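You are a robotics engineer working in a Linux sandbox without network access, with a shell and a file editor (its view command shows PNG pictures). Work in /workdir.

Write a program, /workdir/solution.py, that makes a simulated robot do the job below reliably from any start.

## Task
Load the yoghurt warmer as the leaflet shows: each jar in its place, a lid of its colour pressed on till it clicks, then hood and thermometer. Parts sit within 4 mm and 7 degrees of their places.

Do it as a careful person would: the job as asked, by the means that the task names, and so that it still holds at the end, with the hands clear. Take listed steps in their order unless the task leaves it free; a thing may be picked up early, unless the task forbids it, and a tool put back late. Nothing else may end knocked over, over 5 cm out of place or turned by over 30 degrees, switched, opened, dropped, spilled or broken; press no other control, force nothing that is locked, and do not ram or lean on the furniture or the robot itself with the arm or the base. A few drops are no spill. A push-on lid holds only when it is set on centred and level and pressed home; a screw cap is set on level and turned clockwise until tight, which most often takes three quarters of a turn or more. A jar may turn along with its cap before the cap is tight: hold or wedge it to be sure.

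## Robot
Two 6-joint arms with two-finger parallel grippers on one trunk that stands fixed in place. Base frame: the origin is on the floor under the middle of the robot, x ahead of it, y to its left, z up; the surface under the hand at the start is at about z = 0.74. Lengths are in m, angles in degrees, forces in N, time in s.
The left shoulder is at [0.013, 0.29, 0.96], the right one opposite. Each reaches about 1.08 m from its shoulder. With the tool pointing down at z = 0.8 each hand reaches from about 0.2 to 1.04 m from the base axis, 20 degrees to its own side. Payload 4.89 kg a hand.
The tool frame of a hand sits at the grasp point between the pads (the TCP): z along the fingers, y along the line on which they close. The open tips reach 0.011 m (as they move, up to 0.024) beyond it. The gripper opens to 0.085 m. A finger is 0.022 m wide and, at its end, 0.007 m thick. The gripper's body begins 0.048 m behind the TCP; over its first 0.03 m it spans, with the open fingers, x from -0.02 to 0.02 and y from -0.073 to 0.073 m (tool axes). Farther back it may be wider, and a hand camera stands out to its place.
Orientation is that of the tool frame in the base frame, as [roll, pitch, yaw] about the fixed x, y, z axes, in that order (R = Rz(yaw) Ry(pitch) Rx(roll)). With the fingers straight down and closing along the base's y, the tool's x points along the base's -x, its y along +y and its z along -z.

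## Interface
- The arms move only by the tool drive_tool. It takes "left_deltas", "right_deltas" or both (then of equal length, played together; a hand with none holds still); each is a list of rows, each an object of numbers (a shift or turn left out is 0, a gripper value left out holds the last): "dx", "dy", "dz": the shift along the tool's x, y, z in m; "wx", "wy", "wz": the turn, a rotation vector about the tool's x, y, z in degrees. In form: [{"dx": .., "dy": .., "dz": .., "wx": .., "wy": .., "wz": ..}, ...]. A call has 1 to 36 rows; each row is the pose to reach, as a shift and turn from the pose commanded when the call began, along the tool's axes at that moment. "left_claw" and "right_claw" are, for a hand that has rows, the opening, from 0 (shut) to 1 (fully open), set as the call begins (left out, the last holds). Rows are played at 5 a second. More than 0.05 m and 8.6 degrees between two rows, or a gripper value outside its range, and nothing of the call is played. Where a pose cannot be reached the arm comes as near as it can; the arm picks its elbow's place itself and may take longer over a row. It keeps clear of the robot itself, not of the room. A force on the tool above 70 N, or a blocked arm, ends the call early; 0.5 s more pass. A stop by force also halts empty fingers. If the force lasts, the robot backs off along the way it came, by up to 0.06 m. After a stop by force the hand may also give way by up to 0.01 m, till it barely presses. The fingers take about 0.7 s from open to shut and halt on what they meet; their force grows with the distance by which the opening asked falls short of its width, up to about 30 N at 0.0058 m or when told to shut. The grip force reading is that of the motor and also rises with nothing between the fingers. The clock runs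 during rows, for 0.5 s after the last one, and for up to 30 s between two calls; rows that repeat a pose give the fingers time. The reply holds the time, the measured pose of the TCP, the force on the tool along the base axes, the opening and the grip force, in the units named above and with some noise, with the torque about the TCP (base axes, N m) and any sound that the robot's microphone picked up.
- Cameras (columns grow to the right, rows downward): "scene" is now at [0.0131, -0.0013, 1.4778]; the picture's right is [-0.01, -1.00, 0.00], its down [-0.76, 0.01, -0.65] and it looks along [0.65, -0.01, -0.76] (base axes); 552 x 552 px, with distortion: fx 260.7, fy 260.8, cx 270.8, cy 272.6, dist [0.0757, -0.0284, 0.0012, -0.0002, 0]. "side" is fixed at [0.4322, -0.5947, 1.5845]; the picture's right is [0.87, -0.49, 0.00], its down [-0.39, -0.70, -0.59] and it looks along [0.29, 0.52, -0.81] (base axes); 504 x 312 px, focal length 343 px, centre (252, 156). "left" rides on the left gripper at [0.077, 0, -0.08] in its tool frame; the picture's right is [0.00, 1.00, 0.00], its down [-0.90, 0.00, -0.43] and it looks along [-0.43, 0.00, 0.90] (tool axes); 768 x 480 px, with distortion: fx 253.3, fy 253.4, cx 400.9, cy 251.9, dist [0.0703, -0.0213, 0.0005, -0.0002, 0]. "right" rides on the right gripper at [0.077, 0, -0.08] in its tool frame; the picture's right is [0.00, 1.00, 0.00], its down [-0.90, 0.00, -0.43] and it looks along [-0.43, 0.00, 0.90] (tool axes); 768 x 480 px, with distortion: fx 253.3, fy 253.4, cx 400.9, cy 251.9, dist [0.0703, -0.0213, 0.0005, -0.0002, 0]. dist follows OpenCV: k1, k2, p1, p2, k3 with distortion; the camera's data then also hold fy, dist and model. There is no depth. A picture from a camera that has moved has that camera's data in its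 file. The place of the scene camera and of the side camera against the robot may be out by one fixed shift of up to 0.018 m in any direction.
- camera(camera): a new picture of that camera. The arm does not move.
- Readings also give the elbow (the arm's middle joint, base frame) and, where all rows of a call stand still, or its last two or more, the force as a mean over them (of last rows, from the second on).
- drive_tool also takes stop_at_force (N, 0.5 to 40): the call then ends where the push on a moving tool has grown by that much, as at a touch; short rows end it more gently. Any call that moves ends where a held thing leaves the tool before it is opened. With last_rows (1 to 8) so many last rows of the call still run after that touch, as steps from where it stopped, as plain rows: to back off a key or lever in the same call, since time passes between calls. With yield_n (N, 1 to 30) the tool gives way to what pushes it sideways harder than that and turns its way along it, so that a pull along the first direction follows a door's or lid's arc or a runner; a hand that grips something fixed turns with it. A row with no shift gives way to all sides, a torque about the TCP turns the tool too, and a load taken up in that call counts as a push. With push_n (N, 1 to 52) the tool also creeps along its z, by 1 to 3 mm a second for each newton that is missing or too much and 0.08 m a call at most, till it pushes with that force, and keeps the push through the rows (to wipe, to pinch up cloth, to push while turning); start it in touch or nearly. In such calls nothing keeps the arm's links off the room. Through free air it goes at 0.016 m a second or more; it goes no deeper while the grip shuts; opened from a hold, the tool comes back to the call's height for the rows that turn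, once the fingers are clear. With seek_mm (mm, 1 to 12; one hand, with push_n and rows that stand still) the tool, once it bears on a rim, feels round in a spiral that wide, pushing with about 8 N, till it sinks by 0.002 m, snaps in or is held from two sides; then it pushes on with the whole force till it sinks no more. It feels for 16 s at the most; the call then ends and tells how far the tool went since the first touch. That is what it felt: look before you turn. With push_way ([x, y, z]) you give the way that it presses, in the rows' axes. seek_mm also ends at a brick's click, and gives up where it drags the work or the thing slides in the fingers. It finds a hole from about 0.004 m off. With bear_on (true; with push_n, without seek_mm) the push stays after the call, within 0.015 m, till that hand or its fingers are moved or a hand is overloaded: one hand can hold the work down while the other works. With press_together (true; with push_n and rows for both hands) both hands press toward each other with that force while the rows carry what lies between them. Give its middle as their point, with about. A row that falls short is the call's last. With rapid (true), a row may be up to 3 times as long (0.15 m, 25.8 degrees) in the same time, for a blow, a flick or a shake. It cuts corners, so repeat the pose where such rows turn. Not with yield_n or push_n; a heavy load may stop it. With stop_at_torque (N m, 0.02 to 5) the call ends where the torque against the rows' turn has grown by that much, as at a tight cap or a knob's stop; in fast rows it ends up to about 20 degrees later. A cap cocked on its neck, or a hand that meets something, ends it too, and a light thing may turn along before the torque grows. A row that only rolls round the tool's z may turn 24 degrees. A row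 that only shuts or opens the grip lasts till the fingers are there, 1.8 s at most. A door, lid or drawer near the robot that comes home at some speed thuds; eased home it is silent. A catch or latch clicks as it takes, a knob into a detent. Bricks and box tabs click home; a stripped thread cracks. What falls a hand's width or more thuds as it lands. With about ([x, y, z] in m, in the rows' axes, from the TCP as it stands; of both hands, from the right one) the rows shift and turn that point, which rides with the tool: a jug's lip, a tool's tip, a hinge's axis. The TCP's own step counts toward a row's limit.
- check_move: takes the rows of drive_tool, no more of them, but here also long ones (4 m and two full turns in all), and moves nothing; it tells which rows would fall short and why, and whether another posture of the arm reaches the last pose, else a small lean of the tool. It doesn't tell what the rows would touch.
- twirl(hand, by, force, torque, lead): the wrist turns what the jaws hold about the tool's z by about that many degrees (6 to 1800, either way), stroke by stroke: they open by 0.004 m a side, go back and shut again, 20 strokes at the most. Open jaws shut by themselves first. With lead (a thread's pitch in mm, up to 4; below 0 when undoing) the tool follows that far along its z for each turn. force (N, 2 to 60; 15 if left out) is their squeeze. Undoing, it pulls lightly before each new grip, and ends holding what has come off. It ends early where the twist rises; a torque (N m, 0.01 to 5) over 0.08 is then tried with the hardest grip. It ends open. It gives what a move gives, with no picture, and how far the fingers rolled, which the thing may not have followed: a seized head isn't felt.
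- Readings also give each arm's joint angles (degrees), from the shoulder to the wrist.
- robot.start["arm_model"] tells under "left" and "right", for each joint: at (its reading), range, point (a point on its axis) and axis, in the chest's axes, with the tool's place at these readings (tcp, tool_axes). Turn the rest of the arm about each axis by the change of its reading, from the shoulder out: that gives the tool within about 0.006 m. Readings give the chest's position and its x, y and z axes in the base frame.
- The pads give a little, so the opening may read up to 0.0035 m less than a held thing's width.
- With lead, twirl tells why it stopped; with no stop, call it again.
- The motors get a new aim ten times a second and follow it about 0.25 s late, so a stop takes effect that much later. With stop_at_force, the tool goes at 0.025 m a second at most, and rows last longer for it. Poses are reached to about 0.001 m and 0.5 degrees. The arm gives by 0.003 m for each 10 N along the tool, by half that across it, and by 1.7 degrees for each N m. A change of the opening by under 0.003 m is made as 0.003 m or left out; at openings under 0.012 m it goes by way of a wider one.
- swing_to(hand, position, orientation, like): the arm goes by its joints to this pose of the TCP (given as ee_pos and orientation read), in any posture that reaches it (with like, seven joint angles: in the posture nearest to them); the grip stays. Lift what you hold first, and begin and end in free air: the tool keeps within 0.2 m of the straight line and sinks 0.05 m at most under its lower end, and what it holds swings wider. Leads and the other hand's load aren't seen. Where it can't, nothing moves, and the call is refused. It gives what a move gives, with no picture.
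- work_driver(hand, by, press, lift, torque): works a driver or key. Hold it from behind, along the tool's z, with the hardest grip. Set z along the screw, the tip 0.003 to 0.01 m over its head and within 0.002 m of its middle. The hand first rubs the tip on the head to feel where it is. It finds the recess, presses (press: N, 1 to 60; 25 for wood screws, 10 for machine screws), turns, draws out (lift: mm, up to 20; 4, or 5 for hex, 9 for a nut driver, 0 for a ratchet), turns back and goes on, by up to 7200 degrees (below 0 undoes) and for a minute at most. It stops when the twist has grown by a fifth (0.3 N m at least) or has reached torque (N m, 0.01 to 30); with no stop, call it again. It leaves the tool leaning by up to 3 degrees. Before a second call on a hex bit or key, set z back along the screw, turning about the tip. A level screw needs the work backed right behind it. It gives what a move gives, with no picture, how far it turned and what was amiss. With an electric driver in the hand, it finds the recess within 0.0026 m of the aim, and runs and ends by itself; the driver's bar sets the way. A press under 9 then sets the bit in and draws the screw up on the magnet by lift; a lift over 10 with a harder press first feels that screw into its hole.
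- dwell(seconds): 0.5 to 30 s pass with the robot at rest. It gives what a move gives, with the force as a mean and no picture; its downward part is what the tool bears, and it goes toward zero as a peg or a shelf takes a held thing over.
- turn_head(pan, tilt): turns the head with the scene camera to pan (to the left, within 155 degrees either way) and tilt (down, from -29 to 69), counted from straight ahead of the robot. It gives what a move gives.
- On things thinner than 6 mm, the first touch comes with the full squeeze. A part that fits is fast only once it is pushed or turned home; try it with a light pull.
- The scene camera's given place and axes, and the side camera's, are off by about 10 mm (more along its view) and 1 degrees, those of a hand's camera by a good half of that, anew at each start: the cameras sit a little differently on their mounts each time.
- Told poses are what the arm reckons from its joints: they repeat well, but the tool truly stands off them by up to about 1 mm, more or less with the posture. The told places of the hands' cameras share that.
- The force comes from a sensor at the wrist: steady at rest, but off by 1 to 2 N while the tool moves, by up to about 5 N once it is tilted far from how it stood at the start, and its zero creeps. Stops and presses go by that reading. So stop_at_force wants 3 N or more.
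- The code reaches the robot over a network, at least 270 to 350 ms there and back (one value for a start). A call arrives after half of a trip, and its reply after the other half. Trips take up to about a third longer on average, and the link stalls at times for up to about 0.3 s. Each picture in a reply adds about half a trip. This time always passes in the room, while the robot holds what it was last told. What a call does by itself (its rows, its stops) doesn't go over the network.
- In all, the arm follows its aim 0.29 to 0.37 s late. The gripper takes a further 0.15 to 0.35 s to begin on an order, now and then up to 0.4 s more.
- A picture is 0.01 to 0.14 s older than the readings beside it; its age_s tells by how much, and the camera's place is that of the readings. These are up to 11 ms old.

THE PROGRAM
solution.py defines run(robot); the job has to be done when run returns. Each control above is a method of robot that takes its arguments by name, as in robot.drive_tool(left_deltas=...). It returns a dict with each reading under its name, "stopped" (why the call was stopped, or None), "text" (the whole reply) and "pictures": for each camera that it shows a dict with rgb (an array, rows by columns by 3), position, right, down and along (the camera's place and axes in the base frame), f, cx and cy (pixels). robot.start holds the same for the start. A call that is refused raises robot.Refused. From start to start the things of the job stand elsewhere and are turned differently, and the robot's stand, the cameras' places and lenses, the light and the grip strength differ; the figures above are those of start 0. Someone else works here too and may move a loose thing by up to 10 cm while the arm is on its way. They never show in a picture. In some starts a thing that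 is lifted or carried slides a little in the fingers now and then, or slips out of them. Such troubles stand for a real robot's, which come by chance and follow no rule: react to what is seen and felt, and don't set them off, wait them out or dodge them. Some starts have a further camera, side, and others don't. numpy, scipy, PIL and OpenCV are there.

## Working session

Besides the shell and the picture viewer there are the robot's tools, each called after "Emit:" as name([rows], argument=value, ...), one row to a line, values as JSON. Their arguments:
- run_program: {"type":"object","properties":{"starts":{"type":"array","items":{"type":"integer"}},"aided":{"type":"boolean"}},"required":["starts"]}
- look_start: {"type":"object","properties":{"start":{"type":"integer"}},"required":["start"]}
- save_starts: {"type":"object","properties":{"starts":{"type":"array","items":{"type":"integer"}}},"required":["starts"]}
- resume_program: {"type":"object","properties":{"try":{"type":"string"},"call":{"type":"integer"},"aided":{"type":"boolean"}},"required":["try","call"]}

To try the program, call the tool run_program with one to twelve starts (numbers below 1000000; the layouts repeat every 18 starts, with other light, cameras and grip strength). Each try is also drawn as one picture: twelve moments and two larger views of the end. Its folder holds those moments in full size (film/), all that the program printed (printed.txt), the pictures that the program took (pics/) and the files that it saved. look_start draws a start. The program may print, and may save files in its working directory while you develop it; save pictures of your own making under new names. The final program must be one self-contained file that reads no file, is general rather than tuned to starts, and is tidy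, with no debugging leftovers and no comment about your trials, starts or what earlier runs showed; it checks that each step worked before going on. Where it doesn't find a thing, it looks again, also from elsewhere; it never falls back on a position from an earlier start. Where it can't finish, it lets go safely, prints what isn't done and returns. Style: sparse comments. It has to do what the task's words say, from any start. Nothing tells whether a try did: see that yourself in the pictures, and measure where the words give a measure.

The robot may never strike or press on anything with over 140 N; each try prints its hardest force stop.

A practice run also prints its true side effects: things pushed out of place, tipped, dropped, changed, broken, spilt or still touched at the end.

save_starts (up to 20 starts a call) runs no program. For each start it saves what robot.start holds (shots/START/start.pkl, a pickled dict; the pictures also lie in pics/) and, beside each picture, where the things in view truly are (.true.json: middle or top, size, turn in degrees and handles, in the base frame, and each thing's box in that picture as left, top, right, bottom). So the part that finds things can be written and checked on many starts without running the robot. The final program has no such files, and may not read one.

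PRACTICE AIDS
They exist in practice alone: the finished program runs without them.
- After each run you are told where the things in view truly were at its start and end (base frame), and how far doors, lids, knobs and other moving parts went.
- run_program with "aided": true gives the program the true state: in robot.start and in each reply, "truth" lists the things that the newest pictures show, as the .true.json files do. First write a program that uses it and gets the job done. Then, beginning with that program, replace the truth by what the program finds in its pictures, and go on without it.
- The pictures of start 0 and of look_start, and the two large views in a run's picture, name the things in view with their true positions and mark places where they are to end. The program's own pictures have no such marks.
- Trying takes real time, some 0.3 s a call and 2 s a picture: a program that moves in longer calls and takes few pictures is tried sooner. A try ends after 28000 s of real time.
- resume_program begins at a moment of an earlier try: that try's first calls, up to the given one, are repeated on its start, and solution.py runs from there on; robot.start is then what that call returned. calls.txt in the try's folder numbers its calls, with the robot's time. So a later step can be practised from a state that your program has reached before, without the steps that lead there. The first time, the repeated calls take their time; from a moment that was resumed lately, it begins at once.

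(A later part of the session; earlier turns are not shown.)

Emit:
run_program(starts=[10,11,13,15,16,17], aided=true)

```text
start 10: the program ran to its end; ended at 499 s after 225 calls; force stops 0; side effects: none; picture: runs/013_start10/film.png
truly, at the start (base frame, m): yoghurt warmer middle [0.835, 0.167, 0.765], turned -89.0 degrees; jar rack middle [0.87, 0.487, 0.769], turned -82.0 degrees; plain yoghurt jar middle [0.99, -0.1, 0.769], turned 172.0 degrees; plain yoghurt jar middle [0.873, -0.03, 0.769], turned -107.0 degrees; pandan yoghurt jar middle [0.706, -0.266, 0.769], turned -164.0 degrees; pandan yoghurt jar middle [0.826, -0.279, 0.769], turned 155.0 degrees; taro yoghurt jar middle [0.904, -0.117, 0.769], turned 65.0 degrees; taro yoghurt jar middle [0.817, -0.182, 0.769], turned 168.0 degrees; warmer hood middle [0.663, 0.442, 0.771], turned -90.0 degrees; dial thermometer middle [0.646, 0.264, 0.758], turned -79.0 degrees; jar lid middle [0.631, -0.113, 0.746], turned -91.0 degrees; jar lid middle [0.606, -0.189, 0.746], turned -91.0 degrees; jar lid middle [0.75, -0.014, 0.746], turned -3.0 degrees; jar lid middle [0.618, -0.289, 0.746], turned -70.0 degrees; jar lid middle [0.617, 0.069, 0.746], turned 118.0 degrees; jar lid middle [0.706, -0.126, 0.746], turned -91.0 degrees
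truly, at the end (base frame, m): yoghurt warmer middle [0.881, 0.21, 0.765], turned -89.0 degrees; jar rack middle [0.861, 0.246, 0.802], turned -89.0 degrees; plain yoghurt jar middle [0.99, -0.1, 0.769], turned 172.0 degrees; plain yoghurt jar middle [0.873, -0.03, 0.769], turned -107.0 degrees; pandan yoghurt jar middle [0.706, -0.266, 0.769], turned -164.0 degrees; pandan yoghurt jar middle [0.826, -0.279, 0.769], turned 155.0 degrees; taro yoghurt jar middle [0.904, -0.117, 0.769], turned 65.0 degrees; taro yoghurt jar middle [0.817, -0.182, 0.769], turned 168.0 degrees; warmer hood middle [0.663, 0.442, 0.771], turned -90.0 degrees; dial thermometer middle [0.646, 0.264, 0.758], turned -79.0 degrees; jar lid middle [0.631, -0.113, 0.746], turned -91.0 degrees; jar lid middle [0.606, -0.189, 0.746], turned -91.0 degrees; jar lid middle [0.75, -0.014, 0.746], turned -3.0 degrees; jar lid middle [0.618, -0.289, 0.746], turned -70.0 degrees; jar lid middle [0.617, 0.069, 0.746], turned 118.0 degrees; jar lid middle [0.706, -0.126, 0.746], turned -91.0 degrees
Setback: the rack slipped out of the fingers.
Setback: no rack is in sight.
Setback: no rack is in sight.
Setback: no rack is in sight.
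Setback: no rack is in sight.
Setback: no rack is in sight.
Not fitted: rack, hood, white lid, green lid, purple lid, white lid, green lid, purple lid, white jar, green jar, purple jar, white jar, green jar, purple jar, thermometer.

start 11: the program ran to its end; ended at 772 s after 337 calls; force stops 0; side effects: none; picture: runs/013_start11/film.png
truly, at the start (base frame, m): yoghurt warmer middle [0.807, 0.121, 0.765], turned -91.0 degrees; jar rack middle [0.85, 0.387, 0.769], turned -93.0 degrees; plain yoghurt jar middle [0.715, -0.254, 0.769], turned 18.0 degrees; plain yoghurt jar middle [0.671, 0.004, 0.769], turned 3.0 degrees; pandan yoghurt jar middle [0.906, -0.081, 0.769], turned 93.0 degrees; pandan yoghurt jar middle [0.823, -0.088, 0.769], turned 163.0 degrees; taro yoghurt jar middle [0.963, -0.185, 0.769], turned -111.0 degrees; taro yoghurt jar middle [0.809, -0.168, 0.769], turned -71.0 degrees; warmer hood middle [0.666, 0.386, 0.771], turned -84.0 degrees; dial thermometer middle [0.596, 0.068, 0.758], turned -65.0 degrees; jar lid middle [0.684, -0.169, 0.746], turned 139.0 degrees; jar lid middle [0.867, -0.273, 0.746], turned 26.0 degrees; jar lid middle [0.593, -0.164, 0.746], turned 68.0 degrees; jar lid middle [0.625, -0.25, 0.746], turned -90.0 degrees; jar lid middle [0.689, -0.073, 0.746], turned -163.0 degrees; jar lid middle [0.68, -0.405, 0.746], turned -124.0 degrees
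truly, at the end (base frame, m): yoghurt warmer middle [0.807, 0.121, 0.765], turned -91.0 degrees; jar rack middle [0.807, 0.122, 0.779], turned -91.0 degrees; plain yoghurt jar middle [0.77, 0.195, 0.779], turned 18.0 degrees; plain yoghurt jar middle [0.846, 0.193, 0.779], turned -28.0 degrees; pandan yoghurt jar middle [0.77, 0.124, 0.779], turned 92.0 degrees; pandan yoghurt jar middle [0.845, 0.121, 0.779], turned -152.0 degrees; taro yoghurt jar middle [0.77, 0.052, 0.779], turned -81.0 degrees; taro yoghurt jar middle [0.842, 0.051, 0.779], turned -41.0 degrees; warmer hood middle [0.807, 0.121, 0.815], turned -91.0 degrees; dial thermometer middle [0.807, 0.121, 0.824], turned 62.0 degrees; jar lid middle [0.846, 0.193, 0.805], turned 153.0 degrees; jar lid middle [0.77, 0.195, 0.805], turned 59.0 degrees; jar lid middle [0.845, 0.121, 0.805], turned 68.0 degrees; jar lid middle [0.77, 0.124, 0.805], turned -75.0 degrees; jar lid middle [0.842, 0.051, 0.805], turned -179.0 degrees; jar lid middle [0.77, 0.052, 0.805], turned -94.0 degrees
The warmer is loaded.

start 13: the program ran to its end; ended at 859 s after 360 calls; force stops 0; side effects: none; picture: runs/013_start13/film.png
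truly, at the start (base frame, m): yoghurt warmer middle [0.679, 0.192, 0.765], turned -94.0 degrees; jar rack middle [0.771, 0.482, 0.769], turned -81.0 degrees; plain yoghurt jar middle [0.734, -0.057, 0.769], turned 28.0 degrees; plain yoghurt jar middle [0.83, 0.131, 0.769], turned -160.0 degrees; pandan yoghurt jar middle [0.649, -0.355, 0.769], turned 97.0 degrees; pandan yoghurt jar middle [1.003, -0.166, 0.769], turned 46.0 degrees; taro yoghurt jar middle [0.745, -0.166, 0.769], turned 104.0 degrees; taro yoghurt jar middle [0.638, -0.109, 0.769], turned 115.0 degrees; warmer hood middle [0.568, 0.522, 0.771], turned 93.0 degrees; dial thermometer middle [0.487, 0.217, 0.758], turned 21.0 degrees; jar lid middle [0.746, -0.28, 0.746], turned 62.0 degrees; jar lid middle [0.541, -0.155, 0.746], turned -81.0 degrees; jar lid middle [0.609, 0.021, 0.746], turned -4.0 degrees; jar lid middle [0.518, -0.027, 0.746], turned 33.0 degrees; jar lid middle [0.515, 0.097, 0.746], turned -151.0 degrees; jar lid middle [0.582, -0.243, 0.746], turned -15.0 degrees
truly, at the end (base frame, m): yoghurt warmer middle [0.706, 0.177, 0.765], turned -93.0 degrees; jar rack middle [0.705, 0.177, 0.779], turned -93.0 degrees; plain yoghurt jar middle [0.747, 0.247, 0.779], turned 10.0 degrees; plain yoghurt jar middle [0.673, 0.252, 0.779], turned -119.0 degrees; pandan yoghurt jar middle [0.743, 0.175, 0.779], turned 94.0 degrees; pandan yoghurt jar middle [0.67, 0.18, 0.779], turned 28.0 degrees; taro yoghurt jar middle [0.665, 0.108, 0.779], turned 131.0 degrees; taro yoghurt jar middle [0.738, 0.104, 0.779], turned 112.0 degrees; warmer hood middle [0.706, 0.178, 0.815], turned 87.0 degrees; dial thermometer middle [0.706, 0.177, 0.824], turned 143.0 degrees; jar lid middle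 [0.673, 0.252, 0.805], turned 89.0 degrees; jar lid middle [0.747, 0.247, 0.805], turned -69.0 degrees; jar lid middle [0.67, 0.18, 0.805], turned 37.0 degrees; jar lid middle [0.743, 0.175, 0.805], turned 44.0 degrees; jar lid middle [0.738, 0.104, 0.805], turned -154.0 degrees; jar lid middle [0.665, 0.108, 0.805], turned -4.0 degrees
The warmer is loaded.

start 15: the program ran to its end; ended at 936 s after 398 calls; force stops 0; side effects: none; picture: runs/013_start15/film.png
truly, at the start (base frame, m): yoghurt warmer middle [0.797, 0.12, 0.765], turned -82.0 degrees; jar rack middle [0.908, 0.428, 0.769], turned -152.0 degrees; plain yoghurt jar middle [0.798, -0.331, 0.769], turned -46.0 degrees; plain yoghurt jar middle [0.93, -0.13, 0.769], turned 149.0 degrees; pandan yoghurt jar middle [0.813, -0.214, 0.769], turned 42.0 degrees; pandan yoghurt jar middle [0.954, -0.333, 0.769], turned 50.0 degrees; taro yoghurt jar middle [0.633, -0.178, 0.769], turned -144.0 degrees; taro yoghurt jar middle [0.631, -0.315, 0.769], turned -9.0 degrees; warmer hood middle [0.656, 0.381, 0.771], turned -88.0 degrees; dial thermometer middle [0.63, 0.221, 0.758], turned -104.0 degrees; jar lid middle [0.606, -0.003, 0.746], turned -109.0 degrees; jar lid middle [0.712, -0.364, 0.746], turned 10.0 degrees; jar lid middle [0.702, -0.087, 0.746], turned -90.0 degrees; jar lid middle [0.817, -0.127, 0.746], turned 113.0 degrees; jar lid middle [0.626, -0.086, 0.746], turned -89.0 degrees; jar lid middle [0.72, -0.168, 0.746], turned -125.0 degrees
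truly, at the end (base frame, m): yoghurt warmer middle [0.797, 0.12, 0.765], turned -82.0 degrees; jar rack middle [0.798, 0.12, 0.779], turned -82.0 degrees; plain yoghurt jar middle [0.824, 0.196, 0.779], turned -100.0 degrees; plain yoghurt jar middle [0.752, 0.185, 0.779], turned -173.0 degrees; pandan yoghurt jar middle [0.763, 0.115, 0.779], turned 50.0 degrees; pandan yoghurt jar middle [0.836, 0.126, 0.779], turned 58.0 degrees; taro yoghurt jar middle [0.845, 0.054, 0.779], turned -151.0 degrees; taro yoghurt jar middle [0.772, 0.044, 0.779], turned 29.0 degrees; warmer hood middle [0.796, 0.119, 0.815], turned -82.0 degrees; dial thermometer middle [0.796, 0.119, 0.824], turned 143.0 degrees; jar lid middle [0.824, 0.196, 0.805], turned -101.0 degrees; jar lid middle [0.752, 0.185, 0.805], turned 32.0 degrees; jar lid middle [0.836, 0.126, 0.805], turned -83.0 degrees; jar lid middle [0.763, 0.115, 0.805], turned 106.0 degrees; jar lid middle [0.845, 0.054, 0.805], turned -81.0 degrees; jar lid middle [0.772, 0.044, 0.805], turned -119.0 degrees
Setback: the white jar is not where it was.
The warmer is loaded.

start 16: the program ran to its end; ended at 1201 s after 532 calls; force stops 0; side effects: none; picture: runs/013_start16/film.png
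truly, at the start (base frame, m): yoghurt warmer middle [0.777, 0.182, 0.765], turned 92.0 degrees; jar rack middle [0.925, 0.545, 0.769], turned -17.0 degrees; plain yoghurt jar middle [1.031, -0.13, 0.769], turned 14.0 degrees; plain yoghurt jar middle [0.814, -0.102, 0.769], turned 3.0 degrees; pandan yoghurt jar middle [0.74, -0.209, 0.769], turned -76.0 degrees; pandan yoghurt jar middle [0.887, -0.27, 0.769], turned -84.0 degrees; taro yoghurt jar middle [0.637, -0.183, 0.769], turned -90.0 degrees; taro yoghurt jar middle [0.771, -0.012, 0.769], turned -69.0 degrees; warmer hood middle [0.612, 0.456, 0.771], turned -97.0 degrees; dial thermometer middle [0.595, 0.265, 0.758], turned -64.0 degrees; jar lid middle [0.557, -0.14, 0.746], turned -79.0 degrees; jar lid middle [0.797, -0.332, 0.746], turned -27.0 degrees; jar lid middle [0.869, -0.018, 0.746], turned -14.0 degrees; jar lid middle [0.57, -0.269, 0.746], turned -71.0 degrees; jar lid middle [0.69, -0.048, 0.746], turned 174.0 degrees; jar lid middle [0.581, 0.066, 0.746], turned -27.0 degrees
truly, at the end (base frame, m): yoghurt warmer middle [0.778, 0.182, 0.765], turned 92.0 degrees; jar rack middle [0.778, 0.181, 0.779], turned -88.0 degrees; plain yoghurt jar middle [0.745, 0.108, 0.779], turned 47.0 degrees; plain yoghurt jar middle [0.819, 0.11, 0.779], turned 66.0 degrees; pandan yoghurt jar middle [0.816, 0.183, 0.779], turned -43.0 degrees; pandan yoghurt jar middle [0.742, 0.18, 0.779], turned -66.0 degrees; taro yoghurt jar middle [0.812, 0.254, 0.779], turned -87.0 degrees; taro yoghurt jar middle [0.739, 0.251, 0.779], turned -78.0 degrees; warmer hood middle [0.777, 0.181, 0.815], turned -88.0 degrees; dial thermometer middle [0.777, 0.181, 0.824], turned 89.0 degrees; jar lid middle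 [0.819, 0.11, 0.805], turned -62.0 degrees; jar lid middle [0.745, 0.108, 0.805], turned -10.0 degrees; jar lid middle [0.742, 0.18, 0.805], turned -12.0 degrees; jar lid middle [0.816, 0.183, 0.805], turned -55.0 degrees; jar lid middle [0.812, 0.254, 0.805], turned 177.0 degrees; jar lid middle [0.739, 0.251, 0.805], turned 5.0 degrees
Setback: the white jar slipped out of the fingers.
Setback: the white jar is not where it was.
Setback: the hood slipped out of the fingers.
The warmer is loaded.

start 17: the program ran to its end; ended at 966 s after 442 calls; force stops 0; side effects: none; picture: runs/013_start17/film.png
truly, at the start (base frame, m): yoghurt warmer middle [0.821, 0.086, 0.765], turned -90.0 degrees; jar rack middle [0.982, 0.497, 0.769], turned 55.0 degrees; plain yoghurt jar middle [0.922, -0.175, 0.769], turned -11.0 degrees; plain yoghurt jar middle [0.873, -0.087, 0.769], turned 63.0 degrees; pandan yoghurt jar middle [0.839, -0.326, 0.769], turned -89.0 degrees; pandan yoghurt jar middle [0.821, -0.171, 0.769], turned 59.0 degrees; taro yoghurt jar middle [0.757, -0.342, 0.769], turned 147.0 degrees; taro yoghurt jar middle [1.007, -0.334, 0.769], turned -37.0 degrees; warmer hood middle [0.678, 0.392, 0.771], turned -88.0 degrees; dial thermometer middle [0.688, 0.201, 0.758], turned 177.0 degrees; jar lid middle [0.613, -0.235, 0.746], turned -57.0 degrees; jar lid middle [0.719, -0.249, 0.746], turned -96.0 degrees; jar lid middle [0.636, -0.317, 0.746], turned -4.0 degrees; jar lid middle [0.655, 0.034, 0.746], turned 137.0 degrees; jar lid middle [0.596, -0.141, 0.746], turned -37.0 degrees; jar lid middle [0.71, -0.112, 0.746], turned 40.0 degrees
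truly, at the end (base frame, m): yoghurt warmer middle [0.821, 0.086, 0.765], turned -90.0 degrees; jar rack middle [0.821, 0.086, 0.779], turned 90.0 degrees; plain yoghurt jar middle [0.785, 0.157, 0.779], turned 5.0 degrees; plain yoghurt jar middle [0.858, 0.158, 0.779], turned -11.0 degrees; pandan yoghurt jar middle [0.784, 0.086, 0.779], turned -74.0 degrees; pandan yoghurt jar middle [0.858, 0.086, 0.779], turned 89.0 degrees; taro yoghurt jar middle [0.785, 0.014, 0.779], turned 177.0 degrees; taro yoghurt jar middle [0.859, 0.015, 0.779], turned -22.0 degrees; warmer hood middle [0.678, 0.392, 0.771], turned -88.0 degrees; dial thermometer middle [0.688, 0.201, 0.758], turned 177.0 degrees; jar lid middle [0.858, 0.158, 0.805], turned -41.0 degrees; jar lid middle [0.785, 0.157, 0.805], turned -81.0 degrees; jar lid middle [0.784, 0.086, 0.805], turned 8.0 degrees; jar lid middle [0.858, 0.086, 0.805], turned 166.0 degrees; jar lid middle [0.785, 0.014, 0.805], turned -38.0 degrees; jar lid middle [0.71, -0.112, 0.746], turned 40.0 degrees
Setback: no hand can take the purple lid.
Setback: no hand can take the purple lid.
Setback: no hand can take the purple lid.
Setback: no hand can take the purple lid.
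Setback: no hand can take the purple lid.
Setback: no hand can take the purple lid.
Not fitted: hood, purple lid, thermometer.
```

```bash
cd /workdir && ls && wc -l s1_vision.py s2_arm.py s3_job.py && cat build.sh lg.sh seg.sh
```

```text
ba.py
base.py
build.sh
cal1.npy
core.py
dev.py
devsol.py
dump.py
dump.txt
e1.py
e2.py
e3.py
e4.py
ed.py
lay.py
lg.sh
m2.py
m3.py
meas.py
mont.py
off.py
old
pics
pv.py
reach.py
resume.py
rp.py
runs
s1_vision.py
s2_arm.py
s3_job.py
seg.sh
shots
sn1.py
solution.py
st.py
start0
t1.py
t10.py
t11.py
t12.py
t13.py
t14.py
t15.py
t16.py
t17.py
t2.py
t3.py
t4.py
t5.py
t6.py
t7.py
t8.py
t9.py
v
  488 s1_vision.py
  265 s2_arm.py
  559 s3_job.py
 1312 total
#!/bin/bash
cd /workdir; cat s1_vision.py s2_arm.py s3_job.py > core.py
if [ "$1" = final ]; then cp core.py solution.py; else (cat core.py; sed "s/MAXMISHAPS/${1:-3}/" dev.py) > solution.py; cp solution.py devsol.py; fi
OMP_NUM_THREADS=1 python -c "import solution"
#!/bin/bash
# lg.sh START [from-pattern] : compact log
d=$(ls -d /workdir/runs/*_start$1 | tail -1)
sed -n "/${2:-ADVANCE}/,\$p" $d/log.txt | grep -v '~' | grep -v "_claw': [01]\.[1-9]\|_claw': 1.0\|ADVANCE" | sed 's/  */ /g; s/ None//; s/ cpu.*//' | cut -c1-220
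#!/bin/bash
# seg.sh START from to : compact log between call numbers
d=$(ls -d /workdir/runs/*_start$1 | tail -1)
echo "== $d"; awk -v a=$2 -v b=$3 '{ if (match($0,/#[0-9]+/)) n=substr($0,RSTART+1,RLENGTH-1)+0; if (n>=a && n<=b) print }' $d/log.txt | grep -v "${4:-~}" | grep -v "_claw': [01]\.[1-9]\|_claw': 1.0\|ADVANCE" | sed "s/  */ /g; s/ None//; s/ cpu.*//; s/{'force': 5}//; s/{'ush_n': 10.*touch':/SEEK/" | cut -c1-200
```

```bash
cd /workdir && cat s3_job.py | head -420
```

```text
# ---------------------------------------------------------------- the table

AREA_CENTRE, AREA_REACH = (0.75, 0.08), (0.44, 0.7)
SURVEY_HEIGHT = 1.06
SURVEY_STOPS = {  # x, y, yaw, tilt
    "left": [(0.5, 0.5, 0, 0), (0.7, 0.5, 30, 0), (0.88, 0.45, -20, 10),
             (0.86, 0.2, 20, 10), (0.7, 0.17, -30, 0), (0.5, 0.17, 0, 0)],
    "right": [(0.5, -0.33, 0, 0), (0.7, -0.35, -30, 0), (0.88, -0.33, 20, 10),
              (0.84, -0.1, 0, 10), (0.68, -0.06, 30, 0), (0.5, -0.06, 0, 0)],
}


class Stuck(Exception):
    """The job cannot be carried on."""


class Table:
    """Knows where the things are, and moves the arms among them."""

    def __init__(self, robot):
        self.arms = [Arm(robot, side) for side in ("right", "left")]
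        self.leaflet, self.warmer, self.block, self.rack, self.hood, self.thermometer = map(
            Thing, (LEAFLET_KIND, WARMER_KIND, BLOCK_KIND, RACK_KIND, HOOD_KIND, THERMOMETER_KIND))
        self.lids = [Thing(LID_KINDS[c]) for c in COLOURS * 2]
        self.jars = [Thing(JAR_KINDS[c]) for c in COLOURS * 2]
        self.things = [self.leaflet, self.warmer, self.block, self.rack, self.hood,
                       *self.lids, *self.jars, self.thermometer]
        self.outline, self.strains, self.fitted = None, {}, []
        self.shifts = cycle((0, 0.04, -0.04))

    def standing(self, but=None):
        return [t for t in self.things if t.local and t is not but and t.host not in self.arms]

    def gap(self, points, but=None, limit=0.1):
        """The least distance from these points to any standing thing."""
        low, high = points.min(axis=0) - limit, points.max(axis=0) + limit
        for thing in self.standing(but):
            corners = thing.pose(thing.points)
            if (corners.min(axis=0) < high).all() and (corners.max(axis=0) > low).all():
                limit = min(limit, thing.distance(points).min())
        return limit

    def room(self, arm, tool, points, but=None):
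        wrist = arm.wrist(tool)[3]
        return min(self.gap(points, but, 0.025), self.gap(wrist, but, 0.085) - 0.06,
                   wrist[:, 2].min() - TABLE - 0.06)

    def hover(self, arm, tool, lowest=None):
        """The tool pose raised until the hand and its load pass over all but the leaflet."""
        top = max([t.pose(t.points)[:, 2].max() for t in self.standing(self.leaflet)]
                  + [TABLE + KNOB_TOP])
        lowest = lowest or arm.body(tool)[:, 2].min()
        return tool.shifted(UP * max(top + 0.02 - lowest, 0))

    def travel(self, arm, goal):
        for other in self.arms:
            if other is not arm and goal is not arm.home:
                self.park(other)
        routes = []
        for lift, back in sorted(product((0, 0.04, 0.1, 0.18), (0, 0.05, 0.12, 0.2)), key=sum):
            vias = [p.shifted([-back, 0, lift]) for p in (arm.aim, goal)] if lift or back else []
            stops = [arm.aim, *vias, goal]
            poses = [p for leg in zip(stops, stops[1:]) for p in arm.path(*leg, 0.02)]
            rooms = [self.room(arm, p, arm.body(p)) for p in [arm.aim] + poses]
            if all(arm.wrist(p)[1] < 0.812 for p in poses):
                routes.append((min(rooms), stops[1:]))
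                if min(rooms) > min(0.014, rooms[0], rooms[-1]) - 2 * MM:
                    break
        room, stops = max(routes, key=lambda route: route[0], default=(0, []))
        if room <= 0:
            raise Mishap(f"the {arm.side} arm has no clear way")
        for stop in stops:
            arm.move(stop, 0.025 if arm.held else 0.045)

    def park(self, arm):
        if not arm.parked:
            self.travel(arm, arm.home)

    def look(self, arms, eye, target):
        """A view of the target from that place, or None where no hand can take it."""
        options = []
        for arm, yaw, tilt in product(arms, range(0, 360, 20), (0, 15, 30)):
            axes = hand_axes(yaw, tilt)
            tool = Frame(eye - axes @ CAMERA, axes)
            x, y, _ = unit(target - eye) @ axes
            if -0.5 < x < 0.1 and abs(y) < 0.5 and arm.effort(tool) < np.inf:
                options.append((arm.effort(tool), arm, tool))
        for _, arm, tool in sorted(options, key=lambda option: option[0]):
            if self.room(arm, tool, arm.body(tool)) > 0.012:
                self.travel(arm, tool)
                return arm.view()
        return None

    def candidates(self, swept, thing, count=1):
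        """The best poses of a sweep at places that no other thing takes up."""
        scores, places, yaws = swept
        middle = thing.points.mean(axis=0)[0] * 2 * (thing is self.thermometer)
        ahead = places + middle * np.c_[np.cos(np.radians(yaws)), np.sin(np.radians(yaws)), 0 * yaws]
        keep = np.flatnonzero(scores > thing.kind.least)
        for other, points in product(self.standing(thing), (places, ahead)):
            keep = keep[other.distance(points[keep] - UP * thing.kind.rest) > 0.012]
        if not len(keep):
            return []
        found = peaks((scores[keep], places[keep], yaws[keep]), count, 0.06)
        return [pose for score, pose in found if score > 0]

    def examine_thermometer(self, pose, arms):
        """Its exact pose from close views in the plane of the dial, or None if it is not there."""
        kind = THERMOMETER_KIND
        views = [self.look(arms, pose([0.01, y, 0.17]), pose([0.025, 0, 0])) for y in (-0.04, 0.04)]
        views = [view for view in views if view]
        if not views:
            return None
        yaws = pose.yaw + np.arange(-20, 21, 1.0)
        score, pose = peaks(sweep(views, kind.coarse, pose.xy, 0.03, yaws, kind.rest, MM))[0]
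        found = fit(views, kind.shape, pose, reaches=(3, 2, 1.6))
        return found.pose if score > 0.45 and found.support > 0.5 else None

    def spot(self, views, things, slack=0):
        sweeps = {}
        for thing in things:
            thing.pose = None
        for thing in things:
            kind = thing.kind
            if kind not in sweeps:
                sweeps[kind] = sweep(views, kind.coarse or kind.shape, AREA_CENTRE, AREA_REACH,
                                     kind.yaws, kind.rest, (2.4 + slack) * MM, slack)
            if thing is self.thermometer:
                poses = (self.examine_thermometer(pose, self.arms)
                         for pose in self.candidates(sweeps[kind], thing, 5))
            else:
                poses = self.candidates(sweeps[kind], thing)
            thing.pose = next(filter(None, poses), None)

    def tour(self):
        """Views of the whole table from above for each arm, from other places each time."""
        views, shift = {}, next(self.shifts)
        for arm in self.arms:
            replies = []
            for x, y, yaw, tilt in SURVEY_STOPS[arm.side]:
                self.travel(arm, Frame([x - abs(shift), y + shift, SURVEY_HEIGHT],
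                                       hand_axes(yaw, tilt)))
                if arm.opening < 0.08:
                    arm.jaws(FULL_OPENING)
                replies.append(arm.picture())
            if arm.grey is None:
                arm.grey = np.median([table_grey(r["pictures"][arm.side]) for r in replies], axis=0)
            views[arm] = [arm.view(reply) for reply in replies]
        return views

    def calibrate(self, views, things, reach):
        marks = [(t.kind.coarse, t.kind.shape, t.pose) for t in things if t.pose]
        for arm in self.arms:
            arm.mount, agreed = calibrate(views[arm], marks, arm.mount, reach)

    def first_survey(self):
        """Finds everything and calibrates the cameras; returns the leaflet's colours."""
        for arm in self.arms:
            arm.move(Frame([*arm.aim.xy, SURVEY_HEIGHT], arm.aim.axes))
        views = self.tour()
        wide = sum(views.values(), [])
        vivid = [lid for lid in self.lids if lid.kind is not LID_KINDS["white"]]
        self.spot(wide, [self.leaflet] + vivid, slack=1)
        places = [lid.pose.xy for lid in vivid if lid.pose]
        if not places or not self.leaflet.pose:
            raise Mishap("the lids or the leaflet are not in sight")
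        for arm in self.arms:
            base = arm.shoulder[:2]
            out = min(places, key=lambda xy: length(xy - [0.5, 0])) - base
            x, y = base + unit(out) * min(length(out), 0.8)
            x = min(x, self.leaflet.pose.origin[0] - 0.16)
            for yaw, height in ((-75, 0.12), (0, 0.14), (75, 0.12)):
                self.travel(arm, Frame([x, y, TABLE + height], hand_axes(yaw - 30 * arm.sign)))
                views[arm].append(arm.view())
        self.calibrate(views, vivid, 0.025)
        self.spot(wide, self.things[:-1])
        self.calibrate(views, self.lids + self.jars, 0.008)
        self.spot(wide, [self.thermometer])
        if not self.warmer.pose or not self.leaflet.pose:
            raise Mishap("the warmer or the leaflet is not in sight")
        self.warmer.pose = face_panel(wide, self.warmer.pose)
        colours = read_plan(wide, self.leaflet.pose)
        if not colours:
            raise Mishap("the leaflet is unreadable")
        self.outline = cv2.convexHull(np.float32([t.pose.xy for t in self.standing()]))
        return colours

    def survey(self):
        """Finds all loose things anew."""
        views = sum(self.tour().values(), [])
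        self.find_warmer(views, 0.2)
        self.spot(views, [t for t in self.things[2:] if not t.host])

    def refit(self, views, thing):
        found = fit(views, thing.kind.shape, thing.pose, (2, 2, 0, 0, 0, 1), (3, 2, 1.6))
        good = found.support > 0.4 and found.seen > (0.1 if thing.kind.wide else 0.4)
        if good:
            thing.pose = found.pose
        return good

    def find_warmer(self, views, reach=0.13):
        """Updates the warmer and the rack in it; tells whether it stood where it was expected."""
        closed = self.hood.host is self.warmer
        mark, shape, swing = (self.hood, KNOB, 0) if closed else (self.warmer, WARMER, 39)
        filling = [t for t in self.standing() if t.host and t in self.jars + self.lids]
        views = views if closed else [view.without(filling) for view in views]
        old = mark.pose
        scores, places, yaws = sweep(views, shape, old.xy, reach,
                                     old.yaw + np.arange(-swing, swing + 1, 1.5),
                                     old.origin[2] - TABLE)
        scores[length(places - old.origin) < 0.005] *= 1.15
        found = fit(views, shape, peaks((scores, places, yaws))[0][1], (2, 2, 0, 0, 0, swing / 30))
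        if found.support < 0.3:
            return False
        self.warmer.pose = found.pose @ old.inverse() @ self.warmer.pose
        if self.rack in self.fitted and not closed:
            self.refit(views, self.rack)
        return length(found.pose.xy - old.xy) < 0.008


# ---------------------------------------------------------------- the job

Plan = namedtuple("Plan", "cost arm thing grip goal")
NO_PLAN = Plan(np.inf, None, None, None, None)
Task = namedtuple("Task", "kind host seat depth")
STEM_DOWN = turn("y", 90)
NUDGES = [(0, 0, 0), (0, 1, 0), (0, -1, 0), (1, 0, 0), (-1, 0, 0), (0, 0, 1), (0, 0, -1),
          (1, 1, 0), (-1, -1, 0), (1, -1, 0), (-1, 1, 0)]


class Job(Table):
    def strain(self, arm, thing, pose, grip):
        """The cost of holding a thing at a pose; infinite where the hand does not fit or reach."""
        tool = pose @ grip.tool
        key = arm, thing, *np.rint(tool(np.eye(3)) / MM).ravel()
        if key not in self.strains:
            cost = max(arm.effort(tool), arm.effort(tool.shifted(UP * 0.09)))
            if cost < np.inf:
                hand = tool(hand_points(grip.width + 6 * MM))
                room = self.room(arm, tool, hand, thing)
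                cost += 0.012 / room if room > MM and hand[:, 2].min() > TABLE else np.inf
            self.strains[key] = cost
        return self.strains[key]

    def plan(self, thing, start, goals, steepest=90):
        """The easiest way to carry a thing to one of the goals in a single grip."""
        best = NO_PLAN
        picks = [(self.strain(arm, thing, start, grip) + 0.5 * arm.parked, arm, grip)
                 for arm in self.arms for grip in thing.kind.grips
                 if (goals[0] @ grip.tool).axes[2, 2] < -np.cos(np.radians(steepest))]
        for cost, arm, grip in sorted(picks, key=lambda pick: pick[0]):
            if cost >= best.cost:
                break
            for goal in goals:
                twist = 3 - np.sum(start.axes * goal.axes)
                total = cost + self.strain(arm, thing, goal, grip) + twist / 8
                if total < best.cost:
                    best = Plan(total, arm, thing, grip, goal)
        return best

    def free_places(self, thing, yaws):
        """Poses on the bare table, the roomiest and handiest first."""
        places = []
        for x, y, yaw in lattice(np.arange(0.45, 1.0, 0.03), np.arange(-0.4, 0.6, 0.03), yaws):
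            if cv2.pointPolygonTest(self.outline, (x, y), True) > -0.01:
                pose = flat((x, y), thing.kind.rest, yaw)
                gap = self.gap(pose(thing.points), thing, 0.07)
                far = max(length(pose.xy - arm.shoulder[:2]) for arm in self.arms)
                cost = 4 * max(far - 0.82, 0) + length(pose.xy - thing.pose.xy) - 6 * gap
                if gap > 0.012:
                    places.append((cost, pose))
        return [pose for _, pose in sorted(places, key=lambda place: place[0])]

    def plan_relay(self, thing, goals):
        """The first leg of a way by a place on the table, with the cost of both legs."""
        best = NO_PLAN
        lying = thing is self.thermometer
        places = self.free_places(thing, range(90, 271, 45) if lying else [thing.pose.yaw])
        turns = range(0, 360, 15) if len(thing.kind.yaws) == 1 else [0]
        for i, place in enumerate(places[:160:2]):
            if i >= 4 and best.cost < np.inf:
                break
            onward = self.plan(thing, place, goals, thing.kind.steepest)
            if onward.cost < best.cost:
                first = self.plan(thing, thing.pose, [place.spun(t) for t in turns])
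                if first.cost + onward.cost < best.cost:
                    best = first._replace(cost=first.cost + onward.cost)
        return best

    def rise(self, arm):
        arm.move(self.hover(arm, arm.aim), 0.012)

    def pick(self, arm, thing, grip):
        kind = thing.kind
        if arm.opening < 0.08:
            arm.jaws(FULL_OPENING)
        if thing is self.thermometer:
            pose = self.examine_thermometer(thing.pose, [arm])
        else:
            self.travel(arm, self.hover(arm, thing.pose @ grip.tool))
            found = locate(arm.view(), kind.shape, thing.pose, 0.012, FREE if kind.wide else SLIDE,
                           4 * kind.wide, (kind.coarse or []) + kind.shape)
            pose = found.pose if found.support > 0.45 else None
        if not pose:
            thing.move_to(None, thing.pose)
            raise Mishap(f"the {kind.name} is not where it was")
        thing.move_to(None, pose)
        tool = pose @ grip.tool
        room = self.room(arm, tool, tool(hand_points(grip.width + 6 * MM)), thing)
        self.travel(arm, self.hover(arm, tool).shifted(UP * 0.005))
        arm.jaws(grip.width + np.clip(room + 3 * MM, 6 * MM, 24 * MM))
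        if arm.lower(tool) > 2 * MM:
            raise Mishap(f"something is in the way of the {kind.name}")
        arm.jaws(grip.width - 12 * MM)
        if abs(arm.opening + MM - grip.width) > 3 * MM:
            raise Mishap(f"the fingers missed the {kind.name}")
        arm.held, arm.grip = thing, grip
        thing.move_to(arm, pose)
        thing.local = thing.local.shifted([0, -thing.local(grip.anchor)[1], 0])
        self.rise(arm)

    def measure_load(self, arm, view):
        """Follows the held thing if it has slid or swung between the fingers."""
        thing, kind = arm.held, arm.held.kind
        if thing is self.thermometer:
            return
        pose = view.tool @ thing.local
        pivot = Frame(pose(arm.grip.anchor), view.tool.axes)
        freedom = (2, 0.3, 4, 0, 4, 2) if kind.wide else (0.1, 0.1, 4, 0, 0, 0)
        fits = []
        for swing, slide in product((0, -5, 5) if kind.wide else (0,), (0, -3, 3, -6, 6, -9, 9, 12)):
            guess = pivot @ Frame(UP * slide * MM, turn("y", swing)) @ pivot.inverse() @ pose
            fits.append(fit([view], kind.in_hand or kind.shape, guess, freedom, pivot=pivot))
            if fits[0].support > 0.8:
                break
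        found = max(fits, key=lambda f: f.support + 0.1 * (f is fits[0]))
        if found.support < 0.45:
            return
        slide = pivot.inverse()(found.pose(arm.grip.anchor))[2]
        slid = thing.local.shifted(UP * slide)
        swung = view.tool.inverse() @ found.pose
        if length(swung(thing.points) - slid(thing.points)).max() > 4 * MM:
            thing.local = swung
        elif abs(slide) > 1.5 * MM:
            thing.local = slid

    def peer(self, arm, tool, ahead, aside, lift):
        """A view past the load, taken as far off a tool pose as asked or as there is room for."""
        left = tool.axes[:, 1] * [1, 1, 0]
        shift = np.cross(left, UP) * ahead + left * aside
        for share, extra in product((1, 0.7, 0.3), (0, 0.04)):
            moved = tool.shifted(shift * share + UP * (lift + extra))
            if arm.effort(moved) < np.inf and self.room(arm, moved, arm.body(moved)) > 0.012:
                tool = moved
                break
        self.travel(arm, tool)
        view = arm.view()
        self.measure_load(arm, view)
        return view.without([arm.held])

    def sight(self, arm, host, seat):
        """Looks at the warmer, the host and the load just before the load goes in."""
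        thing, steady = arm.held, False
        outlooks = ([[(-0.02, -0.11, lift), (-0.02, 0.11, lift)] for lift in (0, 0, 0.03, 0.06)]
                    if thing.kind.wide else
                    [[(0.04, 0, 0)], [(0.01, 0.05, 0)], [(0.01, -0.05, 0)], [(0.03, 0, 0.06)]])
        for outlook in outlooks:
            above = self.hover(arm, host.pose @ seat @ thing.local.inverse())
            views = [self.peer(arm, above, *offset) for offset in outlook]
            steady = self.find_warmer(views)
            if steady and (host not in self.jars or self.refit(views, host)):
                break
        if not steady:
            raise Mishap(f"the place for the {thing.kind.name} is not in sight")

    def settle(self, arm, goal, depth):
        """Lowers the load into its seat, trying a little aside where it catches on the edge."""
        stride = (6 if arm.held is self.thermometer else 2) * MM
        for x, y, yaw in NUDGES:
            nudged = goal.spun(yaw).shifted(self.warmer.pose.axes @ [x, y, 0] * stride)
            tool = nudged @ arm.held.local.inverse()
            if x or y or yaw:
                arm.move(tool.shifted(UP * (depth + 6 * MM)), 4 * MM)
            for force in (5, 10):
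                left = arm.feel(tool, force)
                if arm.clicked or -8 * MM < left < min(depth / 3, 8 * MM):
                    return True
                if not 0 < left < depth + 5 * MM:
                    return False
        return False

    def let_go(self, arm):
        thing = arm.release()
        arm.jaws(arm.grip.width + 6 * MM)
        return thing

    def insert(self, arm, task, seat):
        for _ in range(3):
            self.sight(arm, task.host, seat)
            goal = task.host.pose @ seat
            self.travel(arm, self.hover(arm, goal @ arm.held.local.inverse()))
            arm.clicked = False
            if self.settle(arm, goal, task.depth):
                self.let_go(arm).move_to(task.host, goal)
            self.rise(arm)
            if not arm.held:
                return
        raise Mishap(f"the {task.kind.name} does not go into its place")

    def set_down(self, arm, place):
        thing = arm.held
        self.travel(arm, self.hover(arm, place @ thing.local.inverse()))
        self.measure_load(arm, arm.view())
        tool = place @ thing.local.inverse()
        self.travel(arm, self.hover(arm, tool))
        if arm.feel(tool) > 8 * MM:
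            raise Mishap(f"something is under the {thing.kind.name}")
        self.let_go(arm).pose = place
```

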